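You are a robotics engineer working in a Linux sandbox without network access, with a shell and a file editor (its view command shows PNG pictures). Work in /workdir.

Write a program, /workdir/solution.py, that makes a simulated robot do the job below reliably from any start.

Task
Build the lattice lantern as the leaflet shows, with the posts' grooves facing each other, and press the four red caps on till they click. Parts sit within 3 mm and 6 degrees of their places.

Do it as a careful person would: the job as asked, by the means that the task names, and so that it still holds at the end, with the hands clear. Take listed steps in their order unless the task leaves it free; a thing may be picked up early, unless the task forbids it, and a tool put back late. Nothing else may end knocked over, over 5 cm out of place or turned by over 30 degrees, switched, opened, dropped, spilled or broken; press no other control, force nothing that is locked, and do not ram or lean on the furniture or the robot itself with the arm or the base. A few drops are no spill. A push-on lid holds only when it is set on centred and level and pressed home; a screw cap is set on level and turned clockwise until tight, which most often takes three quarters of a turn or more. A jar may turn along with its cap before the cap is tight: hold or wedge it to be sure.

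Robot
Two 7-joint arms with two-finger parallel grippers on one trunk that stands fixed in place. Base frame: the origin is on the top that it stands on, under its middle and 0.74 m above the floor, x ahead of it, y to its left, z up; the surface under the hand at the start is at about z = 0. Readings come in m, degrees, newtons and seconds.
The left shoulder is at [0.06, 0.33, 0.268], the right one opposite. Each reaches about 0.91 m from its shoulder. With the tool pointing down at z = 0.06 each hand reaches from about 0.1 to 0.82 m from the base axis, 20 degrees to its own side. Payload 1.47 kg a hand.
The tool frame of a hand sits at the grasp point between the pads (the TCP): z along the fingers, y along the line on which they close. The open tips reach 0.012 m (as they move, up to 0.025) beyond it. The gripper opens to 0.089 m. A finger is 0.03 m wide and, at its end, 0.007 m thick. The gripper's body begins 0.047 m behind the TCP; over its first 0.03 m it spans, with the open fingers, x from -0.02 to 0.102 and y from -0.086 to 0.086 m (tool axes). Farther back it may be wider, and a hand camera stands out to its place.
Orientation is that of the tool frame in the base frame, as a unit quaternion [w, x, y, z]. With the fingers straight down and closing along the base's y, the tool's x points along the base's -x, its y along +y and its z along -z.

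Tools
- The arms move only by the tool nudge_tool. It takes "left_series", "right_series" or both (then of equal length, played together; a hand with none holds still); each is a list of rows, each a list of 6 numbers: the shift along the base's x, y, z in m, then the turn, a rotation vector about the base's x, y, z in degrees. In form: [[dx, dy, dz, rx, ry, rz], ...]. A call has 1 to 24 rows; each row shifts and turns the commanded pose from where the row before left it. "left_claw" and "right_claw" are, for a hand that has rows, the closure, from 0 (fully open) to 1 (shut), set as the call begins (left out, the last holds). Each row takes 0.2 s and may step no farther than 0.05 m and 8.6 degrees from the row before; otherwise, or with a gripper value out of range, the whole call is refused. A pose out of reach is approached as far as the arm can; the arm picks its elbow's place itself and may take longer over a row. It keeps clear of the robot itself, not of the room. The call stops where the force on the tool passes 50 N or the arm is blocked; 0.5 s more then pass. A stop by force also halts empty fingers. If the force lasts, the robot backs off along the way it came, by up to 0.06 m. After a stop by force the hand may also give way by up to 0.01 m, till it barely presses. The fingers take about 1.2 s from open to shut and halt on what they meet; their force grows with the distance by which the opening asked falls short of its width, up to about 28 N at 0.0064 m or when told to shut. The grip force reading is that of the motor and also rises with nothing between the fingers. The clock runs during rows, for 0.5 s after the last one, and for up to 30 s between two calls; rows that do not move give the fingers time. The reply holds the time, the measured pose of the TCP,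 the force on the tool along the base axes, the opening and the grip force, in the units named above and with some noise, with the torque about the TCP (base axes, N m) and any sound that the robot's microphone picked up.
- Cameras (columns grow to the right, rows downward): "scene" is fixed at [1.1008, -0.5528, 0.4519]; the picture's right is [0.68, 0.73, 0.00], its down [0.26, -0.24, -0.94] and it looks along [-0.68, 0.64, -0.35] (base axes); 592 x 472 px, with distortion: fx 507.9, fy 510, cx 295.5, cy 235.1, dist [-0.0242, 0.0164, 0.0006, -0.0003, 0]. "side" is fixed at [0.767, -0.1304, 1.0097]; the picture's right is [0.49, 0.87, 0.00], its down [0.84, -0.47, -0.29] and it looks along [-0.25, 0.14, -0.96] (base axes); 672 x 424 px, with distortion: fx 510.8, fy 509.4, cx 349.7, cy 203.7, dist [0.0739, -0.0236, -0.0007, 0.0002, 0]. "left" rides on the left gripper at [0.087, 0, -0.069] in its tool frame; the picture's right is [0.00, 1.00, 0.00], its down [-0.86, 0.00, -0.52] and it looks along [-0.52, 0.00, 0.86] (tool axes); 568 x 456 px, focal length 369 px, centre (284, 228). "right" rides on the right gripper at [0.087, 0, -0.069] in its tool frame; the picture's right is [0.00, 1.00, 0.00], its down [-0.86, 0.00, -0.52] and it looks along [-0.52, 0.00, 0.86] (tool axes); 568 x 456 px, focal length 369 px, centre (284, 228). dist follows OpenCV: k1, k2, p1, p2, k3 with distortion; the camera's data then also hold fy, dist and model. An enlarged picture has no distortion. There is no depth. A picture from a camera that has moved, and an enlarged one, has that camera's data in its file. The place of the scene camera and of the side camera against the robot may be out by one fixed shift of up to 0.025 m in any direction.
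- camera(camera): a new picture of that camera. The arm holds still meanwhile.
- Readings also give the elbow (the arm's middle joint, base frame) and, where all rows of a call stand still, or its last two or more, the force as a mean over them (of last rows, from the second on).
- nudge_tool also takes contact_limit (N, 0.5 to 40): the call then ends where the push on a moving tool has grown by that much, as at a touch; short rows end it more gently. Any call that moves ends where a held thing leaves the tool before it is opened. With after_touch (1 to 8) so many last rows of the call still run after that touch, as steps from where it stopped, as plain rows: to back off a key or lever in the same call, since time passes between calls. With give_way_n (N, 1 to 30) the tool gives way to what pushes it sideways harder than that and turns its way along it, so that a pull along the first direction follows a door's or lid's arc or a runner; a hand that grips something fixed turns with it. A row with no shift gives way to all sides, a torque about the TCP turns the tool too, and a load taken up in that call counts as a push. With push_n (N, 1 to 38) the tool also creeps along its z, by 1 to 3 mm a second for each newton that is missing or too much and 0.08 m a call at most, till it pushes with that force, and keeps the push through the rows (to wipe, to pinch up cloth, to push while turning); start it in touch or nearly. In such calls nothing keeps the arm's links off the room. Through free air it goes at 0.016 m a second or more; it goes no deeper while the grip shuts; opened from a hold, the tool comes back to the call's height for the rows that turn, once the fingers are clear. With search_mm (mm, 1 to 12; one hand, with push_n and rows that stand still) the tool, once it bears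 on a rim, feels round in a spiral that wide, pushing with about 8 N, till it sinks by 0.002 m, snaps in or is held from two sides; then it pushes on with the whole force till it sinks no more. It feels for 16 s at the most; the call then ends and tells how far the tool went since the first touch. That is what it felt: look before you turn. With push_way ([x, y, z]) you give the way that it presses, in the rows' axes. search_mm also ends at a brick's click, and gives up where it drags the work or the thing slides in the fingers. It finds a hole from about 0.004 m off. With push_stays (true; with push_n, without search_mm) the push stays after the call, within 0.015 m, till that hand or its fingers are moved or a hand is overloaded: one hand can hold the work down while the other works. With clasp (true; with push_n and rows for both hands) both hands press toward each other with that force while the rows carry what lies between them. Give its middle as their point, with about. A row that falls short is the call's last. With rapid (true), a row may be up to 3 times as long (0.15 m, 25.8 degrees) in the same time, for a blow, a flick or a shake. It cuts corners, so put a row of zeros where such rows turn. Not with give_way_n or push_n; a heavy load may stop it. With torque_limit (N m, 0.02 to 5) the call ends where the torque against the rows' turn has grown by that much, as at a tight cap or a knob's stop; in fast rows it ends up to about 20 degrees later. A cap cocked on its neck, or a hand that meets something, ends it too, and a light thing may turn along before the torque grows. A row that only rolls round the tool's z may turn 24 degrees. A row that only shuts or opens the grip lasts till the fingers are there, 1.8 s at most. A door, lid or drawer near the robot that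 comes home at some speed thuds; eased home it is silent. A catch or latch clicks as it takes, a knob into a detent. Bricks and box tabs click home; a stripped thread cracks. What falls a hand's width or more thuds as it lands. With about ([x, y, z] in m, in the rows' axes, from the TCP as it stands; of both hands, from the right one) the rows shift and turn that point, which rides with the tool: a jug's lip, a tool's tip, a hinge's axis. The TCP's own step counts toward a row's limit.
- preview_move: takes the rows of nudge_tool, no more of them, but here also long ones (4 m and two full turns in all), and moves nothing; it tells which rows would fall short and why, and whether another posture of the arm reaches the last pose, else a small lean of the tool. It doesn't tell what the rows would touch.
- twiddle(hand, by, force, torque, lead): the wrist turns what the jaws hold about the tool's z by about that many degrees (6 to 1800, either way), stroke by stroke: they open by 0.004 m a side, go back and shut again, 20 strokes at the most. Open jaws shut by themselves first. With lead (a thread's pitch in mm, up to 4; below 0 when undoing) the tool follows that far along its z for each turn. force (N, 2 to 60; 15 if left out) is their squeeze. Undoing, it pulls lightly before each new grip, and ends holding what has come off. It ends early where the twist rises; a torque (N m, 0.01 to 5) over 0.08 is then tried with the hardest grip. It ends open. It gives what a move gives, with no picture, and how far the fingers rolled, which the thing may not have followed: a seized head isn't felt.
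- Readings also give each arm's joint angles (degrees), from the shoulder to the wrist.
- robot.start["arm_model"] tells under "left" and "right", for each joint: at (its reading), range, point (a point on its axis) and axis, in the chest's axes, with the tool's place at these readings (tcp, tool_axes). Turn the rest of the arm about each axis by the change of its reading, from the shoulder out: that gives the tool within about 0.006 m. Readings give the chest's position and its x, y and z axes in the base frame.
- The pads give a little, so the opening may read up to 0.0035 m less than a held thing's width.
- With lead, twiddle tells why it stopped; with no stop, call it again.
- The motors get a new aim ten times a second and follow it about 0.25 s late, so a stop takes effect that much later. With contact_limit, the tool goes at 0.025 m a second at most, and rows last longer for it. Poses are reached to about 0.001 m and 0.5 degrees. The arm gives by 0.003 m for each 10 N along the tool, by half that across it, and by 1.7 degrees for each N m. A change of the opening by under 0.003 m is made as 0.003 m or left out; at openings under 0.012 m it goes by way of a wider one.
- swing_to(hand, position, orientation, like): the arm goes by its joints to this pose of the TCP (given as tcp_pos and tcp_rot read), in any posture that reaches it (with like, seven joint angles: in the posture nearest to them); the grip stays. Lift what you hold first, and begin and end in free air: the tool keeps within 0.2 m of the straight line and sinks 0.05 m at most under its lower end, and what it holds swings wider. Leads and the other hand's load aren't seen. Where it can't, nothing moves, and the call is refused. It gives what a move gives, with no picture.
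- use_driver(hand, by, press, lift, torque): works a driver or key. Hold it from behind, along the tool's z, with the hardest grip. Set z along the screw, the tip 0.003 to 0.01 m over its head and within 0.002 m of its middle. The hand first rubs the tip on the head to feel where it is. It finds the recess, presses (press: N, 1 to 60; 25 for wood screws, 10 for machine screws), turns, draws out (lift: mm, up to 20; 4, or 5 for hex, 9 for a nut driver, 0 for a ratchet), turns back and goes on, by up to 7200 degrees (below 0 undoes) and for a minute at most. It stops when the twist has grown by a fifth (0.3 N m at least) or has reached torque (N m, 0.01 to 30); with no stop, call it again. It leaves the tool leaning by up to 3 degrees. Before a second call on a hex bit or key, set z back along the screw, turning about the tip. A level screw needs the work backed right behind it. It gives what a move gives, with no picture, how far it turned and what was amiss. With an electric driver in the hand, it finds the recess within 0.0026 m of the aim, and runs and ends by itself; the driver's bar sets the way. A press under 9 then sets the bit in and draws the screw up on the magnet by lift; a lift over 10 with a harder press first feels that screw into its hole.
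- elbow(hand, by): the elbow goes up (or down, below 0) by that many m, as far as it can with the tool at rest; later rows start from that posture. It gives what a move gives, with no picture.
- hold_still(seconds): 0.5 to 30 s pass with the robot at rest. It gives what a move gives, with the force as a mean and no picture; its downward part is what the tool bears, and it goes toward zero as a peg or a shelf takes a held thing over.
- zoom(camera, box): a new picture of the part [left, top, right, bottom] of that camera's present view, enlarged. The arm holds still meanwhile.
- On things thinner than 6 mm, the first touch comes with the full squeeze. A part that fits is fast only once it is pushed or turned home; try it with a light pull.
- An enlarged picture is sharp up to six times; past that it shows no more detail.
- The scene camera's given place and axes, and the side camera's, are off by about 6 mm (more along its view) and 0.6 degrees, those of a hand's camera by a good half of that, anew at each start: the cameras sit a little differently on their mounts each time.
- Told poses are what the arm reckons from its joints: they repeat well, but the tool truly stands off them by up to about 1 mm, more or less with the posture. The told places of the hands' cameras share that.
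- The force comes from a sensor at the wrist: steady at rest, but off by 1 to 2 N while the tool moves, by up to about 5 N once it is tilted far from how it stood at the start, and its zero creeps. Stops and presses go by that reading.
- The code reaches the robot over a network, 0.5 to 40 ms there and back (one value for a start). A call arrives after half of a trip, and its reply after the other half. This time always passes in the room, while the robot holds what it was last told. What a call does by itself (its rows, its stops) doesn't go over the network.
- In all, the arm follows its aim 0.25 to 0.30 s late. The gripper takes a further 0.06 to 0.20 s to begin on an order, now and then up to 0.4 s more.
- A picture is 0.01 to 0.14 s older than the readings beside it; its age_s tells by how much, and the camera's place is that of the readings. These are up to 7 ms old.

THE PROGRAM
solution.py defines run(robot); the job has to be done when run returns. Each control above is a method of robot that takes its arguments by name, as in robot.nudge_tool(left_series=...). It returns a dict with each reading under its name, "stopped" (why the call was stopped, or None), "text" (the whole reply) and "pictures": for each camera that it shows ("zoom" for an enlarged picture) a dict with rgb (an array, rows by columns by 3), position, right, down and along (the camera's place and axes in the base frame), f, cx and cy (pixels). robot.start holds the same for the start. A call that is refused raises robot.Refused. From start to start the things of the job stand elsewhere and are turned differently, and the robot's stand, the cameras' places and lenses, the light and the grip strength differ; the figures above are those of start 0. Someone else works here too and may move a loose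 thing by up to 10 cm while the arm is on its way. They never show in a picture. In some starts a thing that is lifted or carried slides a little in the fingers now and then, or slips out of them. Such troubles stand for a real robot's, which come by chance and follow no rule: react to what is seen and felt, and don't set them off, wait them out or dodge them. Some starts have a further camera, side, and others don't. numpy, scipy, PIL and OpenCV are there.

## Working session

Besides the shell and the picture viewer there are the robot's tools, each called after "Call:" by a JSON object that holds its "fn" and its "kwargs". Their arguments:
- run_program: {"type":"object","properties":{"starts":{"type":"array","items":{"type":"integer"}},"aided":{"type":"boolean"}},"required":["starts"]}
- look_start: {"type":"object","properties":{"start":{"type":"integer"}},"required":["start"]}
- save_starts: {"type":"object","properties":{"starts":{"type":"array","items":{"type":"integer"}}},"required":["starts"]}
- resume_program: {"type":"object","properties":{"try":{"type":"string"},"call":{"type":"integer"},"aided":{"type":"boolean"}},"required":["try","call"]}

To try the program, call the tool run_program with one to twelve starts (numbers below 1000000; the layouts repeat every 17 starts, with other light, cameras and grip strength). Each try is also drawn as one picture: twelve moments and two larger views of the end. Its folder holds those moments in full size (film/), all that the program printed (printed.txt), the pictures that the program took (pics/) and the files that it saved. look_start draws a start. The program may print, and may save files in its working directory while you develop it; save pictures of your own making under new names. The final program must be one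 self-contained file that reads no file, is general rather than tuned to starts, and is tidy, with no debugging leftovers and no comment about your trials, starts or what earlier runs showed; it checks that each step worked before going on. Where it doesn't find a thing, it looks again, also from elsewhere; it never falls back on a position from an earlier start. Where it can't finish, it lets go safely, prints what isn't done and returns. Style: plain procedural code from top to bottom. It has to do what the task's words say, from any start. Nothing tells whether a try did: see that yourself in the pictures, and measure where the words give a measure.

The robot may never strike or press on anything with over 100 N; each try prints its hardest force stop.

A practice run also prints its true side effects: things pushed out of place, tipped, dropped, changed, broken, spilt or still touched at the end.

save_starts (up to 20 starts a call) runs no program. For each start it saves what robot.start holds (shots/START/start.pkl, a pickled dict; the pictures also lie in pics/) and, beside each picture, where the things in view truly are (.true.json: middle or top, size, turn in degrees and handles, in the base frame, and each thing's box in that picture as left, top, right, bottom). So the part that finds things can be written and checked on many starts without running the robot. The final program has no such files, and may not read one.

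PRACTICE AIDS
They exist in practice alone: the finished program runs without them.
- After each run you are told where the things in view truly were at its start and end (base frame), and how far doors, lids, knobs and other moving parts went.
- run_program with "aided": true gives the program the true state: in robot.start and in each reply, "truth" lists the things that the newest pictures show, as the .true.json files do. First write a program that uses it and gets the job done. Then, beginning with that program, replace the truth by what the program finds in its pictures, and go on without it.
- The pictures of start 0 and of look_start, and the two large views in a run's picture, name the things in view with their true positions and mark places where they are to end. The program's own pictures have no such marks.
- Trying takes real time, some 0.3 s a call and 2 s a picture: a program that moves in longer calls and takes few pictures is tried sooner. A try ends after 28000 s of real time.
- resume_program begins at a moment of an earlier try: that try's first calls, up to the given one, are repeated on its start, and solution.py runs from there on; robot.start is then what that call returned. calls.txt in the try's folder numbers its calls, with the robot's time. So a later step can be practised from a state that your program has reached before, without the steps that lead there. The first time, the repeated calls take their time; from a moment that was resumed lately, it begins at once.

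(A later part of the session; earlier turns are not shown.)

```bash
cd /workdir && cat src/40_room.py src/50_move.py src/55_look.py
```

```text
# ---------------------------------------------------------------- keeping clear of things

def tool(hand):
    w, x, y, z = NOW[hand + "_tcp_rot"]
    pose = shift(*NOW[hand + "_tcp_pos"])
    pose[:3, :3] = Rotation.from_quat([x, y, z, w]).as_matrix()
    return pose


def joints_now(hand):
    return NOW[hand + "_joint angles"] * ARMS[hand]["sign"]


def other(hand):
    return HANDS[hand == "left"]


def standing(*but):
    """Kind and pose of each known thing that is not in a hand, but for the parts named."""
    left_out = [*but, *(ARMS[hand]["held"] for hand in HANDS)]
    return [(part["kind"], part["pose"]) for part in PARTS if all(part is not p for p in left_out)]


def arm_balls(hand, joints):
    """For each row of joint angles, the middles of balls that cover the arm from the shoulder to the wrist."""
    links = chain(ARMS[hand], joints)[:, ARM_BALLS[:, 0].astype(int)]
    return np.einsum("nkab,kb->nka", links[..., :3, :3], ARMS[hand]["balls"]) + links[..., :3, 3]


def map_room(hand, *but, parked=False):
    """Gathers points on all that this hand and its arm must keep clear of, with the other arm as it is or parked."""
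    idle = other(hand)
    joints = ARMS[idle]["rest"] if parked else joints_now(idle)
    column = [np.r_[place, z] for place in ((0.02, 0), ARMS[idle]["point"][0, :2]) for z in np.arange(0, 0.3, 0.05)]
    mast = [[0.02, 0, z] for z in np.arange(0.3, 0.9, 0.05)]
    balls = np.r_[arm_balls(idle, joints)[0], column, mast]
    ball = BALL * unit([way for way in np.array(list(np.ndindex(3, 3, 3))) - 1 if way.any()])
    gripper = carry(chain(ARMS[idle], joints)[0, 7], box_corners(hand_boxes(FULL_OPENING)))
    ROOM["cloud"] = np.concatenate([carry(pose, SHAPES[kind]["skin"]) for kind, pose in standing(*but)]
                                   + [(balls[:, None] + ball).reshape(-1, 3), gripper.reshape(-1, 3)])
    ROOM["tree"] = KDTree(ROOM["cloud"])


def arm_room(hand, joints):
    """For each row of joint angles, how far the arm stays from things, the table, the walls and its own hand."""
    balls = arm_balls(hand, joints)
    room = ROOM["tree"].query(balls, distance_upper_bound=BALL + 0.04)[0] - BALL
    room = np.minimum(room, balls[..., 2] - BALL - MAT_TOP - 0.01)
    local = carry(inv(ROOM["mat"]), balls)
    room = np.minimum(room, np.minimum(WALLS[0] + local[..., 0], WALLS[1] - local[..., 1]) - BALL).min(axis=1)
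    poses = chain(ARMS[hand], joints)[:, 7]
    room = np.minimum(room, norm(poses[:, :2, 3] - ARMS[hand]["point"][0, :2], axis=1) - 0.17)
    if not any(part["kind"] == "leaflet" for part in PARTS):
        room = np.minimum(room, 0.075 - balls[:, 0, 0])
    return room


def box_room(pose, boxes):
    """How far these boxes stay from things, up to 0.03."""
    points = (ROOM["cloud"] - pose[:3, 3]) @ pose[:3, :3]
    points = points[((points > boxes[:, 0].min(axis=0) - 0.03) & (points < boxes[:, 1].max(axis=0) + 0.03)).all(axis=1)]
    beyond = np.maximum(np.maximum(boxes[:, 0, None] - points, points - boxes[:, 1, None]), 0)
    return np.sqrt(np.einsum("ijk,ijk->ij", beyond, beyond).min(initial=0.03 ** 2))


def floor_room(pose, boxes):
    """How far these boxes stay above the table, the mat and whatever may lie on them unseen."""
    corners = carry(pose, box_corners(boxes))
    return (corners[..., 2] - np.maximum(ground(corners), ROOM["unknown up to"])).min()


def part_boxes(kind):
    return np.array([[body.min(axis=(0, 1)), body.max(axis=(0, 1))] for body in SHAPES[kind]["bodies"]])


def hand_room(hand, pose):
    """How far the hand as it is now, and what it holds, would stay from things at this pose."""
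    things = [(pose, hand_boxes(NOW[hand + "_width"]))]
    if ARMS[hand]["held"]:
        things.append((pose @ ARMS[hand]["hold"], part_boxes(ARMS[hand]["held"]["kind"])))
    return min(min(box_room(*thing), floor_room(*thing)) for thing in things)


def postures(hand, poses):
    """For each tool pose, joint angles that reach it with the arm clear, and how awkward they are (inf: none)."""
    poses = np.reshape(poses, (-1, 4, 4))
    best, cost = np.zeros((len(poses), 7)), np.full(len(poses), np.inf)
    near = norm(poses[:, :3, 3] - 0.25 * poses[:, :3, 2] - ARMS[hand]["point"][0], axis=1) < 0.76
    for roll, wrist_side in ((0, 1), (30, 1), (0, -1), (-30, 1), (60, 1), (30, -1), (-30, -1)):
        poor = np.flatnonzero(near & (cost > 0.5))
        if len(poor):
            guess = solve_arm(hand, poses[poor], first_guess(hand, poses[poor], roll * ARMS[hand]["side"], wrist_side))[0]
            joints, spare = solve_arm(hand, poses[poor], (guess + 180) % 360 - 180)
            awkward = np.maximum(1 - spare / 25, 0) + (joints[:, 4] / 170) ** 2 + abs(roll) / 200 + 0.3 * (wrist_side < 0)
            better = (spare > 0) & (awkward < cost[poor])
            better[better] = arm_room(hand, joints[better]) > 0.012
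            best[poor[better]], cost[poor[better]] = joints[better], awkward[better]
    return best, cost


def way_clear(hand, start, end):
    """Whether the arm can swing by its joints from one posture to another."""
    count = int(np.abs(end - start).max() / 3) + 3
    joints = np.linspace(start, end, count)
    poses = chain(ARMS[hand], joints)[:, 7]
    arm = arm_room(hand, joints)
    if arm.min() < min(0.008, arm[0] - 0.003, arm[-1] - 0.003):
        return False
    need = min(0.02, 0.8 * hand_room(hand, poses[0]), 0.8 * hand_room(hand, poses[-1]))
    return need > 0.003 and all(hand_room(hand, poses[i]) > need
                                for i in sorted(range(1, count - 1), key=lambda i: abs(i - count / 2)))


def lifted(hand, joints):
    """The same posture with the hand higher: raised straight, or swung up by the shoulder and the elbow."""
    raised, spare = solve_arm(hand, [shift(z=z) @ chain(ARMS[hand], joints)[0, 7] for z in (0.06, 0.12)], joints)
    shoulder = np.minimum([12, 28, 45], max(joints[1] + 40, 0))
    return [*raised[spare > 0], *(joints - [0, up, 0, all_up - up, 0, 0, 0] for all_up, up in zip((12, 28, 45), shoulder))]


def route(hand, start, end):
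    """The postures to swing through to the end one, or None. Ways grow from both ends until two of them meet."""
    arm, rng = ARMS[hand], np.random.default_rng(0)
    if way_clear(hand, start, end):
        return [end]
    ways, plain = ([[start]], [[end]]), [lifted(hand, joints) + [arm["rest"]] for joints in (start, end)]
    for side in (0, 1) * 100:
        way = ways[side][0 if plain[side] else rng.integers(len(ways[side]))]
        stop = plain[side].pop(0) if plain[side] else way[-1] + rng.normal(size=7) * [15, 12, 0, 12, 10, 15, 15]
        pose = chain(arm, stop)[0, 7]
        if (solve_arm(hand, pose, stop)[1][0] > -5 and hand_room(hand, pose) > 0.012 and arm_room(hand, stop)[0] > 0.01
                and way_clear(hand, way[-1], stop)):
            ways[side].append(way + [stop])
            for meeting in ways[1 - side][:8]:
                if way_clear(hand, stop, meeting[-1]):
                    first, second = (way + [stop], meeting)[::1 - 2 * side]
                    return first[1:] + second[::-1]
    return None


# ---------------------------------------------------------------- moving

class Setback(Exception):
    """A step did not work; the part is tried again."""


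class Lost(Setback):
    """A thing is not where it should be; the work area is surveyed again."""


@contextmanager
def shunning(hand, pose):
    """After a setback on the way to this tool pose, later plans prefer other poses."""
    try:
        yield
    except Setback:
        ARMS[hand]["shunned"].append(pose)
        raise


def call(name, **arguments):
    try:
        reply = getattr(NOW["robot"], name)(**arguments)
    except NOW["robot"].Refused as refusal:
        raise Setback(f"a move was refused: {refusal}") from None
    NOW.update(reply, clicks=NOW["clicks"] + ("click" in reply["text"]))
    return reply


def nudge(hand, rows, **options):
    """Plays rows of shifts and turns. Returns whether they were stopped."""
    for first in range(0, len(rows), 24):
        if call("nudge_tool", **{hand + "_series": np.array(rows[first:first + 24], float).tolist()}, **options)["stopped"]:
            return True
    return False


def step_to(hand, pose):
    """The shift and the turn (degrees) from the tool's measured pose to this one, in the base's axes."""
    now = tool(hand)
    return np.r_[pose[:3, 3] - now[:3, 3], Rotation.from_matrix(pose[:3, :3] @ now[:3, :3].T).as_rotvec(degrees=True)]


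def slide(hand, pose, speed=0.1, **options):
    """Moves straight to a pose. Returns whether something stopped it."""
    step = step_to(hand, pose)
    count = int(max(norm(step[:3]) / (0.2 * speed), norm(step[3:]) / 5)) + 1
    return nudge(hand, [step / count] * count, **options)


def glide(hand, pose, speed=0.1):
    """Moves straight to a pose through free air."""
    if slide(hand, pose, speed):
        raise Setback("the arm was stopped on its way")


def travel(hand, pose, joints=None):
    """Brings the tool to a pose through free air: straight if it is near, else by a swing."""
    distance, angle = gap(tool(hand), pose)
    if distance < 0.13 and angle < 12 and (joints is None or np.abs(joints - joints_now(hand)).max() < 35):
        ends = min(hand_room(hand, tool(hand)), hand_room(hand, pose), 0.01)
        if all(hand_room(hand, tool(hand) @ twist(untwist(inv(tool(hand)) @ pose) * k / 6)) > 0.7 * ends for k in range(1, 6)):
            glide(hand, pose)
            if gap(tool(hand), pose)[0] < 0.005:
                return
    if joints is None:
        (joints,), (cost,) = postures(hand, pose)
        if cost == np.inf:
            raise Setback("a pose is out of reach")
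    stops = route(hand, joints_now(hand), joints)
    if stops is None:
        raise Setback("no clear way was found")
    for stop in stops:
        goal = pose if stop is stops[-1] else chain(ARMS[hand], stop)[0, 7]
        x, y, z, w = Rotation.from_matrix(goal[:3, :3]).as_quat().tolist()
        if call("swing_to", hand=hand, position=goal[:3, 3].tolist(), orientation=[w, x, y, z],
                like=(stop * ARMS[hand]["sign"]).tolist())["stopped"]:
            raise Setback("the arm was stopped on its way")


def open_to(hand, width):
    if abs(NOW[hand + "_width"] - width) > 0.001:
        nudge(hand, [[0] * 6], **{hand + "_claw": float(np.clip(1 - width / FULL_OPENING, 0, 1))})


def park(hand):
    if np.abs(joints_now(hand) - ARMS[hand]["rest"]).max() > 5:
        map_room(hand)
        travel(hand, chain(ARMS[hand], ARMS[hand]["rest"])[0, 7], ARMS[hand]["rest"])


def take_turn(hand, *but):
    """Gets the other arm out of this one's way."""
    park(other(hand))
    map_room(hand, *but)


# ---------------------------------------------------------------- looking

def to_view(picture):
    pose = shift(*picture["position"])
    pose[:3, :3] = Rotation.from_matrix(np.transpose([picture["right"], picture["down"], picture["along"]])).as_matrix()
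    return dict(pose=pose, f=picture["f"], centre=np.array([picture["cx"], picture["cy"]]) - 0.5,
                image=np.float32(picture["rgb"]), clear=np.ones(picture["rgb"].shape[:2], np.float32), held=[])


def blank_out(view, corners):
    pixels = np.clip(project(view, corners)[0], -3e4, 3e4)
    cv2.fillConvexPoly(view["clear"], cv2.convexHull(pixels.astype(np.int32)), 0)


def mount_view(view, margin=0.002):
    """Places a hand camera's view by the present mount, and masks the fingers out."""
    view["pose"] = view["tool"] @ ARMS[view["camera"]]["mount"]
    view["clear"] = np.pad(np.ones(np.subtract(view["image"].shape[:2], 4), np.float32), 2)
    for corners in box_corners(hand_boxes(view["width"])[:8] + [[-margin], [margin]]):
        blank_out(view, carry(view["tool"], corners))
    return view


def zoom(camera, lens, points):
    """A picture enlarged to these points, by a camera that stands and sees as lens says."""
    size = np.array(lens["image"].shape[1::-1])
    pixels = np.clip(project(lens, points)[0], 0, size)
    half = np.clip((np.ptp(pixels, axis=0) / size).max() / 2 + 0.04, 0.09, 0.5) * size
    middle = np.clip((pixels.min(axis=0) + pixels.max(axis=0)) / 2, half, size - half)
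    box = np.rint([*(middle - half), *(middle + half)]).astype(int).tolist()
    return call("zoom", camera=camera, box=box)["pictures"]["zoom"]


def snap(hand, points=None):
    """A picture from a hand's camera, enlarged to these points if any are given."""
    nudge(hand, [[0] * 6])
    arm = ARMS[hand]
    if points is None:
        picture = call("camera", camera=hand)["pictures"][hand]
    else:
        picture = zoom(hand, dict(arm["lens"], pose=tool(hand) @ arm["mount"]), points)
    view = to_view(picture)
    pose = view["pose"] @ inv(TOLD_MOUNT)
    pose[:3, 3] = tool(hand)[:3, 3]
    view.update(camera=hand, tool=pose, width=NOW[hand + "_width"])
    if arm["held"]:
        view["held"] = [(arm["held"]["kind"], pose @ arm["hold"])]
    view["call"] = NOW["calls"]  #DBG
    return mount_view(view, 0.002 if arm["calibrated"] else 0.006)


def snap_scene(points):
    """A picture from the fixed camera, enlarged to these points, with the grippers masked out."""
    lens = ROOM["scene"]
    view = to_view(zoom("scene", dict(lens, pose=lens["error"] @ lens["pose"]), points))
    view.update(camera="scene", pose=lens["error"] @ view["pose"])
    for hand in HANDS:
        for corners in carry(tool(hand), box_corners(hand_boxes(NOW[hand + "_width"]))):
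            blank_out(view, corners)
    view["call"] = NOW["calls"]  #DBG
    view["hands"] = [(tool(h), NOW[h + "_width"]) for h in HANDS]  #DBG
    return view


def place_scene_camera():
    """Finds how far the fixed camera stands off its told place, from the things that it sees."""
    items = [(kind, pose) for kind, pose in standing() if kind in STEPS or kind == "base"]
    view = snap_scene(carry(ROOM["mat"], square(*(MAT_HALF + 0.1)) @ np.eye(2, 3)))
    for wide, angle in ((14, 0.5), (4, 0.5), (2, 0.2)):
        motion, support, _ = fit([view], items, [], (wide, wide, wide, angle, angle, angle))
        view["pose"], ROOM["scene"]["error"] = inv(motion) @ view["pose"], inv(motion) @ ROOM["scene"]["error"]
    ROOM["scene"]["placed"] = support > 0.5
    dbg("scene camera", mmdeg(ROOM["scene"]["error"]), support)  #DBG


def aimed(hand, point, distance, yaw, pitch):
    """The tool pose from which the camera looks at a point from this distance."""
    pose = pointing(yaw, pitch)
    return shift(*(point - carry(pose @ ARMS[hand]["mount"], [0, 0, distance]))) @ pose


def snap_from(choices, drawbacks):
    """A picture from the best of these (hand, pose) that can be reached, or None."""
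    costs = np.array(drawbacks, float)
    for number, (hand, pose) in enumerate(choices):
        map_room(hand, parked=True)
        costs[number] += (postures(hand, pose)[1][0] + 2 * norm(pose[:2, 3] - ARMS[hand]["point"][0, :2])
                          if hand_room(hand, pose) > 0.015 else np.inf)
    for number in np.argsort(costs)[:np.isfinite(costs).sum()]:
        hand, pose = choices[number]
        try:
            take_turn(hand)
            if not ARMS[hand]["held"]:
                open_to(hand, FULL_OPENING)
            travel(hand, pose)
            return snap(hand)
        except Setback as setback:
            dbg("snap_from", setback)  #DBG
            continue
    return None


def survey(variant=0):
    """Pictures of the whole work area from above. Other variants look from other places."""
    views = []
    yaw = heading(ROOM["mat"]) + 180 + (0, 50, -50)[variant % 3]
    for across, along, pitch in ((-0.25, 0.13, -5), (0.06, 0.13, 31), (0.05, 0.37, 31), (-0.07, 0.3, 25),
                                 (-0.25, -0.1, -5), (0.06, -0.1, 31), (0.05, -0.35, 31), (-0.07, -0.28, 25)):
        point = carry(ROOM["mat"], [across, along + (0, 0.09, -0.09)[variant % 3], 0])
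        views.append(snap_from([(hand, aimed(hand, point, 0.56 if pitch < 0 else 0.46, yaw, pitch - less))
                                for hand in HANDS for less in (0, 12)], [0, 1, 0, 1]))
    return [view for view in views if view]


def calibrate(hand, part):
    """Finds where the hand's camera truly sits, from pictures of a part taken all round it."""
    arm, kind, pose = ARMS[hand], part["kind"], part["pose"]
    middle = carry(pose, SHAPES[kind]["middle"])
    outward = np.degrees(np.arctan2(*(middle - arm["point"][0])[1::-1]))
    views = [snap_from([(hand, aimed(hand, middle, distance, outward + yaw, pitch + tilt))
                        for distance, tilt in ((0.29, 0), (0.35, 0), (0.32, -12), (0.32, 12))], [0, 0.3, 0.6, 0.6])
             for yaw, pitch in ((180, 19), (180, -12), (235, 12), (305, 12), (125, 12), (55, 12))]
    views = [view for view in views if view]
    pivot = shift(*middle)

    def misfit(x):
        mount, moved = arm["mount"] @ twist(x[:6]), pose @ twist(x[6:])
        return np.concatenate([x[:6] / np.repeat([0.006, 0.012], 3)] + [
            weight @ untwist(inv(pivot) @ view["pose"] @ inv(view["tool"] @ mount) @ moved @ inv(found) @ pivot)
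            for view, found, weight in sightings])

    for margin, doubt in ((0.006, (6, 6, 6, 1, 1, 1.5)), (0.002, (1.5, 1.5, 1.5, 0.4, 0.4, 0.4))):
        sightings = []
        for view in views:
            motion, support, information = fit([mount_view(view, margin)], [(kind, pose)], standing(part), doubt, pivot)
            scatter = 0.1 * inv(information) + np.diag(np.repeat([0.00015, 0.0005], 3) ** 2)
            if support > 0.5:
                sightings.append((view, motion @ pose, np.linalg.cholesky(inv(scatter)).T))
        if len(sightings) < 4:
            return
        result = least_squares(misfit, np.zeros(12), x_scale=1e-3, loss="soft_l1")
        arm["mount"], pose = arm["mount"] @ twist(result.x[:6]), pose @ twist(result.x[6:])
    arm["calibrated"] = np.std(result.fun) < 2.5
    dbg("calibrated", hand, len(sightings), len(views), np.std(result.fun), mmdeg(inv(TOLD_MOUNT) @ arm["mount"]), "part", mmdeg(pose))  #DBG


def take_stock(views, kinds):
    """Replaces what is known of the loose parts of these kinds by what the views show."""
    PARTS[:] = [part for part in PARTS if part["kind"] not in kinds or "seat" in part
                or any(part is arm["held"] for arm in ARMS.values())]
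    for kind in kinds:
        missing = COUNTS[kind] - sum(part["kind"] == kind for part in PARTS)
        if missing:
            area = (ROOM["mat"] @ shift(-0.25), (0.1, 0.15)) if kind == "leaflet" else (ROOM["mat"], MAT_HALF + 0.12)
            poses = find(views, kind, missing, standing(), *area)
            PARTS.extend(dict(kind=kind, pose=squared(kind, pose)) for pose in poses)
            for pose in poses if kind + " rack" in SHAPES and ARMS["left"]["calibrated"] else []:
                rack = shift(*pose[:2, 3], MAT_TOP) @ turn("z", heading(ROOM["mat"]))
                if pose[2, 2] > 0.9 and all(gap(rack, known)[0] > 0.01 for _, known in standing()):
                    PARTS.append(dict(kind=kind + " rack", pose=rack))
            dbg("stock", kind, len(poses), "of", missing, *[mmdeg(p) for p in poses])  #DBG


def get_ready(robot):
    """Lifts the hands, calibrates their cameras and finds the parts."""
    NOW.update(robot.start, robot=robot, clicks=0)
    make_shapes()
    make_grips()
    for hand in HANDS:
        ARMS[hand] = dict(read_arm(robot.start, hand), lens=to_view(robot.start["pictures"][hand]), mount=TOLD_MOUNT,
                          calibrated=False, held=None, shunned=[])
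    ROOM["scene"] = dict(to_view(robot.start["pictures"]["scene"]), error=np.eye(4))
    TONES["scene"] = mat_tone([ROOM["scene"]["image"]])
    ROOM.update({"mat": find_mat([to_view(picture) for picture in robot.start["pictures"].values()],
                                 shift(0.45), 0.4, np.arange(-90, 90, 3)), "unknown up to": 0.27})
    if ROOM["mat"] is None:
        ROOM["mat"] = shift(0.45)
    for hand in HANDS:
        slide(hand, shift(z=max(0.38 - tool(hand)[2, 3], 0)) @ tool(hand))
    for hand in HANDS:
        park(hand)
    views = survey()
    for hand in HANDS:
        TONES[hand] = mat_tone([view["image"] for view in views if view["camera"] == hand] + [ARMS[hand]["lens"]["image"]])
    ROOM["mat"] = find_mat(views, ROOM["mat"], 0.06, np.arange(-5, 5.1, 0.5))
    take_stock(views, ("frame", "base", "post", "panel", "leaflet"))
    ROOM["unknown up to"] = 0.07
    for hand in HANDS[::-1]:
        boards = [part for part in PARTS if part["kind"] in ("base", "frame")]
        calibrate(hand, min(boards, key=lambda part: norm(part["pose"][:3, 3] - ARMS[hand]["point"][0])))
    views = [mount_view(view) for view in views]
    NOW["dbg survey"] = [_slim(v) for v in views]  #DBG
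    ROOM["mat"] = find_mat(views, ROOM["mat"], 0.03, np.arange(-1, 1.1, 0.25))
    take_stock(views, tuple(COUNTS))
    ROOM["unknown up to"] = 0
    place_scene_camera()
```

```bash
cd /workdir && cat src/60_plan.py src/65_measure.py
```

```text
# ---------------------------------------------------------------- planning how a part gets to its seat

def built():
    """The base and the parts that are built onto it."""
    return [part for part in PARTS if part["kind"] == "base" or "seat" in part]


def loose(kind):
    return [part for part in PARTS if part["kind"] == kind and "seat" not in part]


def free_seats(kind):
    """For each empty seat of this kind, by its number, the poses in which a part fills it."""
    base, step = loose("base")[0]["pose"], STEPS[kind]
    taken = [part["seat"] for part in PARTS if part["kind"] == kind and "seat" in part]
    return {seat: np.array([base @ turn("z", 90 * seat) @ shift(*step["at"]) @ turn("z", yaw)
                            for yaw in range(0, 360, step["same"])])
            for seat in range(COUNTS[kind]) if seat not in taken}


def squared(kind, pose):
    """The pose of a round part, rolled about its axis to a set turn; that of any other part as it is."""
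    if kind not in ROUND:
        return pose
    x = carry(inv(pose), pose[:3, 3] + (ROOM["mat"][:3, 0] if abs(pose[2, 2]) > 0.98 else [0, 0, 1]))
    return pose @ turn("z", np.degrees(np.arctan2(x[1], x[0])))


def make_grips():
    """Lists each part's grips: its pose in the hand, the tool's pose as it closes on it, the width and a cost."""
    facings = dict(r=[turn("z", yaw) for yaw in range(0, 360, 30)], x=[turn("z", 90), turn("z", -90)],
                   y=[np.eye(4), turn("z", 180)], z=[turn("x", 90), turn("x", -90)])
    for kind, table in GRIPS.items():
        grips = SHAPES[kind]["grips"] = []
        for (axis, width, centre, depths, asides), quarter in product(table, range(4 if kind == "frame" else 1)):
            middle = turn("z", 90 * quarter) @ shift(*np.divide(centre, 1000))
            for facing, pitch, depth, aside in product(facings[axis], range(0, 360, 15), depths, asides):
                at, back = middle @ facing @ turn("y", pitch), shift(aside / 1000, 0, depth / 1000 - finger_tip(width / 1000))
                hold = inv(at @ back)
                cost = 0.6 * (depth != depths[0]) + abs(centre[0]) / 40
                grips += [dict(hold=hold, grab=at @ turn("x", lean) @ back, width=width / 1000, cost=cost + abs(lean) / 15)
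                          for lean in ((0,) if axis == "r" or kind != "rail" else (0, 15, -15))]


def swept_hand(width, back=BACK):
    """The boxes that the hand sweeps as it draws back along the fingers."""
    return hand_boxes(width) - [[0, 0, back], [0, 0, 0]]


def access(hand, poses, height):
    """The cost of working at each tool pose, and the joint angles there, drawn back from it and lifted from it."""
    joints, cost = postures(hand, poses)
    found = [joints]
    for beyond in (poses @ shift(z=-BACK), shift(z=height) @ poses):
        reached, moved = np.flatnonzero(np.isfinite(cost)), joints.copy()
        if len(reached):
            moved[reached], spare = solve_arm(hand, beyond[reached], joints[reached])
            smooth = np.abs(moved - joints)[reached].max(axis=1) < 55
            room = arm_room(hand, moved[reached])
            tight = np.maximum(1 - spare / 15, 0) + np.maximum(1 - room / 0.035, 0)
            cost[reached] += np.where(smooth & (spare > 0) & (room > 0.01), tight, np.inf)
        found.append(moved)
    for shunned in ARMS[hand]["shunned"]:
        cost += 1.5 * (np.abs(poses - shunned).max(axis=(1, 2)) < 0.1)
    stretch = norm(poses[:, :2, 3] - ARMS[hand]["point"][0, :2], axis=1)
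    return cost + 2.5 * (1 + poses[:, 2, 2]) + 6 * np.maximum(stretch - 0.55, 0), found


def in_sight(hand, pose, point):
    """Whether nothing stands between the camera, at this tool pose, and a point."""
    line = np.linspace(point, (pose @ ARMS[hand]["mount"])[:3, 3], 24)[3:]
    return ROOM["tree"].query(line)[0].min() > 0.008


def pickings(hand, kind, pose):
    """The ways in which this hand can take a part that lies at this pose."""
    ways = []
    for grip in SHAPES[kind]["grips"]:
        if pose[2, :3] @ grip["grab"][:3, 2] > -0.65:
            continue
        grab = pose @ grip["grab"]
        if floor_room(grab, hand_boxes(grip["width"])) < 0.001:
            continue
        for play in (0.024, 0.014, 0.007):
            opening = grip["width"] + play
            room = box_room(grab, swept_hand(opening)) if floor_room(grab, hand_boxes(opening)) > 0.001 else 0
            if room > play / 5:
                cost = grip["cost"] + max(1 - room / 0.008, 0) + 0.004 / play + 3 * abs(grab[2, 1])
                cost += 2 * (not in_sight(hand, grab @ shift(z=-BACK), carry(grab, [0, 0, 0.01])))
                ways.append(dict(grip, hand=hand, opening=opening, cost=cost))
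                break
    if not ways:
        return []
    costs, (_, back, _) = access(hand, np.array([pose @ way["grab"] for way in ways]), 0.06)
    return [dict(way, cost=way["cost"] + cost, joints=joints) for way, cost, joints in zip(ways, costs, back) if cost < np.inf]


def placing(hand, hold, width, goals, depth, drop):
    """The best way to set a held part into one of these poses, or None: the goal, and how far above it to let go."""
    goals = goals[(goals @ inv(hold))[:, 2, 2] < 0.1]
    if not len(goals):
        return None
    poses = goals @ inv(hold)
    costs, (_, _, above) = access(hand, poses, depth + HOVER)
    best, hand_out = dict(cost=np.inf), swept_hand(width + RELEASE)
    for number in np.argsort(costs):
        for rise in np.arange(0, drop + 0.001, 0.002):
            cost, pose = costs[number] + rise * 100, shift(z=rise) @ poses[number]
            if cost >= best["cost"]:
                break
            room = box_room(pose, hand_out) if floor_room(pose, hand_out) > 0.0005 else 0
            if room > 0.001 and all(box_room(shift(z=z) @ pose, hand_boxes(width)) > 0.001 for z in (0.015, 0.03, 0.05)):
                cost += max(1 - room / 0.006, 0) + 1.5 * (pose[2, 0] < -0.8)
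                best = min(best, dict(cost=cost, goal=goals[number], rise=rise, joints=above[number]), key=cost_of)
    return best if best["cost"] < np.inf else None


def cost_of(way):
    return way["cost"]


def seating(hand, kind, hold, width):
    """For each free seat that this hand can fill with a part so held, the best way."""
    ways = {seat: placing(hand, hold, width, goals, STEPS[kind]["depth"], STEPS[kind]["drop"])
            for seat, goals in free_seats(kind).items()}
    return {seat: way for seat, way in ways.items() if way}


def transfers(kind, part, pose, known):
    """The ways to take the part from this pose, each with the seats that it can then be put into, and their costs."""
    ways = []
    for hand in HANDS:
        map_room(hand, part, parked=True)
        for way in sorted(pickings(hand, kind, pose), key=cost_of)[:24]:
            key = (hand, way["hold"].tobytes())
            if key not in known:
                known[key] = seating(hand, kind, way["hold"], way["width"])
            ways += [dict(way, part=part, seat=seat, cost=way["cost"] + then["cost"]) for seat, then in known[key].items()]
            ways.append(dict(way, part=part, seat=None, cost=way["cost"] + DETOUR))
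    return ways


def choose(kind):
    """The next transfer of a part of this kind, chosen so that the others can follow; None if none can be taken."""
    parts, seats, known = loose(kind), list(free_seats(kind)), {}
    table = []
    for part in parts:
        ways = transfers(kind, part, part["pose"], known)
        table.append([min((way for way in ways if way["seat"] in (seat, None)), key=cost_of, default=dict(cost=100 * DETOUR))
                      for seat in seats])
    rows, columns = linear_sum_assignment([[way["cost"] for way in row] for row in table])
    way = min((table[row][column] for row, column in zip(rows, columns)), key=cost_of)
    return way if "part" in way else None


def stopover(hand):
    """A way to lay the held part down on a free spot from which it can be taken to a seat, or None."""
    arm, known = ARMS[hand], {}
    part, kind = arm["held"], arm["held"]["kind"]
    map_room(hand, parked=True)
    spots = grid(ROOM["mat"], MAT_HALF - SHAPES[kind]["radius"] - 0.02, 0.02).reshape(-1, 3) + [0, 0, MAT_TOP]
    room = KDTree(ROOM["cloud"][ROOM["cloud"][:, 2] < 0.1, :2]).query(spots[:, :2])[0] - SHAPES[kind]["radius"]
    reach = np.max([norm(spots - ARMS[side]["point"][0], axis=1) for side in HANDS], axis=0)
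    merit = np.where(room > 0.02, 3 * np.minimum(room, 0.06) - reach, -np.inf)
    rests = [resting(kind, tilt) for tilt, _, _ in SHAPES[kind]["rests"][kind in ("post", "panel"):]]
    rests += [resting(kind, turn("x", -90))] * (kind == "rail")
    for _ in range(4):
        if merit.max() == -np.inf:
            break
        spot = spots[merit.argmax()]
        merit[norm(spots - spot, axis=1) < 0.06] = -np.inf
        ways = []
        for rest, yaw in product(rests, range(0, 360, 45)):
            rolls = range(0, 360, 30 if kind in ROUND else 360)
            goals = np.array([shift(*spot) @ turn("z", yaw) @ rest @ turn("z", roll) for roll in rolls])
            map_room(hand, parked=True)
            way = placing(hand, arm["hold"], arm["width"], goals, 0.02, 0.008)
            if way:
                onward = min(map(cost_of, transfers(kind, part, squared(kind, way["goal"]), known)), default=np.inf)
                ways += [dict(way, cost=way["cost"] + onward)] * int(onward < DETOUR)
        if ways:
            return min(ways, key=cost_of)
    return None


# ---------------------------------------------------------------- measuring from close by

def can_slide(hand, pose, room=0.006):
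    """Whether the tool can stand at this nearby pose, with the arm bent much as it is now."""
    joints, spare = solve_arm(hand, pose, joints_now(hand))
    return (spare[0] > -4 and np.abs(joints - joints_now(hand)).max() < 60 and arm_room(hand, joints)[0] > 0.005
            and hand_room(hand, pose) > room)


def look_twice(hand, points):
    """Two pictures, enlarged to these points, from a little to either side of where the hand is."""
    middle, views = tool(hand), []
    for side in (1, -1):
        poses = (middle @ shift(y=side * reach) for reach in (0.025, 0.012))
        glide(hand, next((pose for pose in poses if can_slide(hand, pose)), middle))
        views.append(snap(hand, points))
    return views


def around(kind, pose, margin):
    """The corners of a box round the part."""
    corners = SHAPES[kind]["corners"]
    return carry(pose, box_corners(np.array([[corners.min(axis=0) - margin, corners.max(axis=0) + margin]]))[0])


def like(kind, pose, old):
    """The pose, turned in one of the ways that leave the part as it is, so that it comes nearest to an old one."""
    flips = [np.eye(4)] + [shift(z=2 * SHAPES[kind]["middle"][2]) @ turn("x", 180)] * (kind in ("rail", "panel"))
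    yaws = range(0, 360, 1 if kind in ROUND else STEPS[kind]["same"])
    return max((pose @ flip @ turn("z", yaw) for flip in flips for yaw in yaws), key=lambda p: np.vdot(p[:3, :3], old[:3, :3]))


def apart(kind, a, b):
    """The distance between the middles of a part at two poses, and the angle between them."""
    middle = shift(*SHAPES[kind]["middle"])
    return gap(a @ middle, like(kind, b, a) @ middle)


def measure_part(hand, part):
    """Measures the part in front of the hand. Returns whether it is there."""
    kind, pose = part["kind"], part["pose"]
    views = look_twice(hand, around(kind, pose, 0.012))
    near = shift(*carry(pose, SHAPES[kind]["middle"])[:2]) @ turn("z", heading(ROOM["mat"]))
    poses = find(views, kind, 1, standing(part), near, (0.01, 0.01), [(pose, 0)])
    dbg("measured", kind, mmdeg(pose), "->", *map(mmdeg, poses), versus(kind, poses))  #DBG
    if poses:
        part["pose"] = like(kind, poses[0], pose)
    return bool(poses)


def measure_hold(hand):
    """Measures how the part sits between the fingers."""
    arm = ARMS[hand]
    kind = arm["held"]["kind"]
    view = dict(snap(hand, around(kind, tool(hand) @ arm["hold"], 0.006)), held=[])
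    pose, pads = view["tool"] @ arm["hold"], view["tool"] @ shift(z=0.012)
    fits = [fit([view], [(kind, pose)], [], spread, pads) for spread in ((1, 0.5, 2, 0.7, 2, 1.5), (5, 1, 7, 1.5, 10, 4))]
    motion, support, _ = fits[int(fits[1][1] > fits[0][1] + 0.1)]
    dbg("hold", kind, *[(mmdeg(inv(pads) @ f[0] @ pads), round(float(f[1]), 2)) for f in fits], versus(kind, [pose, motion @ pose]))  #DBG
    if support > 0.4:
        arm["hold"] = inv(view["tool"]) @ motion @ pose
    return support > 0.4


def anchors(kind, goal):
    """The built parts that a seat is made of, each with the point where the new part first meets it."""
    corners, found = SHAPES[kind]["corners"], []
    for part in built():
        if part["kind"] == STEPS[kind]["host"]:
            middle = carry(inv(goal), part["pose"][:3, 3])[:2]
            nearest = np.clip(middle, corners.min(axis=0)[:2], corners.max(axis=0)[:2])
            mouth = corners[:, 2].min() + STEPS[kind]["depth"]
            found.append((norm(middle - nearest), part, carry(goal, [*nearest, mouth])))
    return [(part, point) for distance, part, point in found if distance < min(entry[0] for entry in found) + 0.02]


def sight_of(hand, pose, hosts):
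    """How many points on the hosts' edges, near their anchors, the camera would see from this tool pose."""
    arm = ARMS[hand]
    view = mount_view(dict(arm["lens"], camera=hand, tool=pose, width=NOW[hand + "_width"]))
    parts = [part for part, _ in hosts]
    others = standing(*parts) + [(arm["held"]["kind"], pose @ arm["hold"])]
    points = visible_edges(view, [(part["kind"], part["pose"]) for part in parts], others, 10000)[0]
    return sum(np.sqrt(np.sum(norm(points - anchor, axis=1) < 0.05)) for _, anchor in hosts)


def measure_lantern(views):
    """Moves all that is built to where the views show it. Returns whether they do."""
    parts = built()
    items = [(part["kind"], part["pose"]) for part in parts]
    pivot = loose("base")[0]["pose"] @ shift(z=0.026)
    fits = [fit(views, items, standing(*parts), (wide, wide, 1, 0.02, 0.02, 0.7 * wide), pivot) for wide in (1.5, 6)]
    motion, support, _ = fits[int(fits[1][1] > fits[0][1] + 0.1)]
    dbg("lantern", *[(mmdeg(inv(pivot) @ f[0] @ pivot), round(float(f[1]), 2)) for f in fits])  #DBG
    for part in parts if support > 0.35 else []:
        part["pose"] = motion @ part["pose"]
    return support > 0.35


def measure_seat(hand, kind, goal):
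    """Where a seat, thought to be at goal, truly is, from pictures taken with the part held over it."""
    arm, base = ARMS[hand], loose("base")[0]
    home, hosts = inv(base["pose"]) @ goal, anchors(kind, goal)
    poses = [shift(z=STEPS[kind]["depth"] + up) @ goal @ inv(arm["hold"]) @ shift(z=-back)
             for back in (0, 0.05, 0.1) for up in (HOVER, 0.02)]
    poses = [tool(hand)] + [pose for pose in poses if can_slide(hand, pose, 0.01)]
    sights = np.array([sight_of(hand, pose, hosts) for pose in poses])
    glide(hand, poses[np.argmax(sights >= 0.8 * sights.max())])
    whole = STEPS[kind]["host"] in ("base", "frame")
    points = [around(part["kind"], part["pose"], 0) if whole else anchor + 0.03 * np.r_[np.eye(3), -np.eye(3)] for part, anchor in hosts]
    views = look_twice(hand, np.concatenate(points))
    if not measure_lantern(views):
        raise Lost("the lantern is not where it was")
    goal = base["pose"] @ home
    planned, seen = [], []
    for part, anchor in anchors(kind, goal):
        motion = np.eye(4)
        if part is not base:
            change, support, _ = fit(views, [(part["kind"], part["pose"])], standing(part), (1, 1, 0.5, 0.3, 0.3, 2), shift(*anchor))
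            part["pose"] = change @ part["pose"] if support > 0.4 else part["pose"]
            motion = like(part["kind"], part["pose"], base["pose"] @ part["home"]) @ inv(base["pose"] @ part["home"])
            dbg("  host", part["kind"], mmdeg(shift(*-anchor) @ change @ shift(*anchor)), support, "total", mmdeg(shift(*-anchor) @ motion @ shift(*anchor)), versus(part["kind"], [part["pose"]]))  #DBG
        planned.extend(anchor + 0.003 * np.r_[np.eye(3)[:2], -np.eye(3)[:2]])
        seen.extend(carry(motion, planned[-4:]))
    before, after = np.mean(planned, axis=0), np.mean(seen, axis=0)
    spin = np.vdot((planned - before) @ [1, 1j, 0], (seen - after) @ [1, 1j, 0])
    dbg("seat", kind, "sights", sights, "moved", (after - before) * 1000, np.angle(spin, deg=True), "base", versus("base", [base["pose"]]))  #DBG
    return shift(*after) @ turn("z", np.angle(spin, deg=True)) @ shift(*-before) @ goal, home
```

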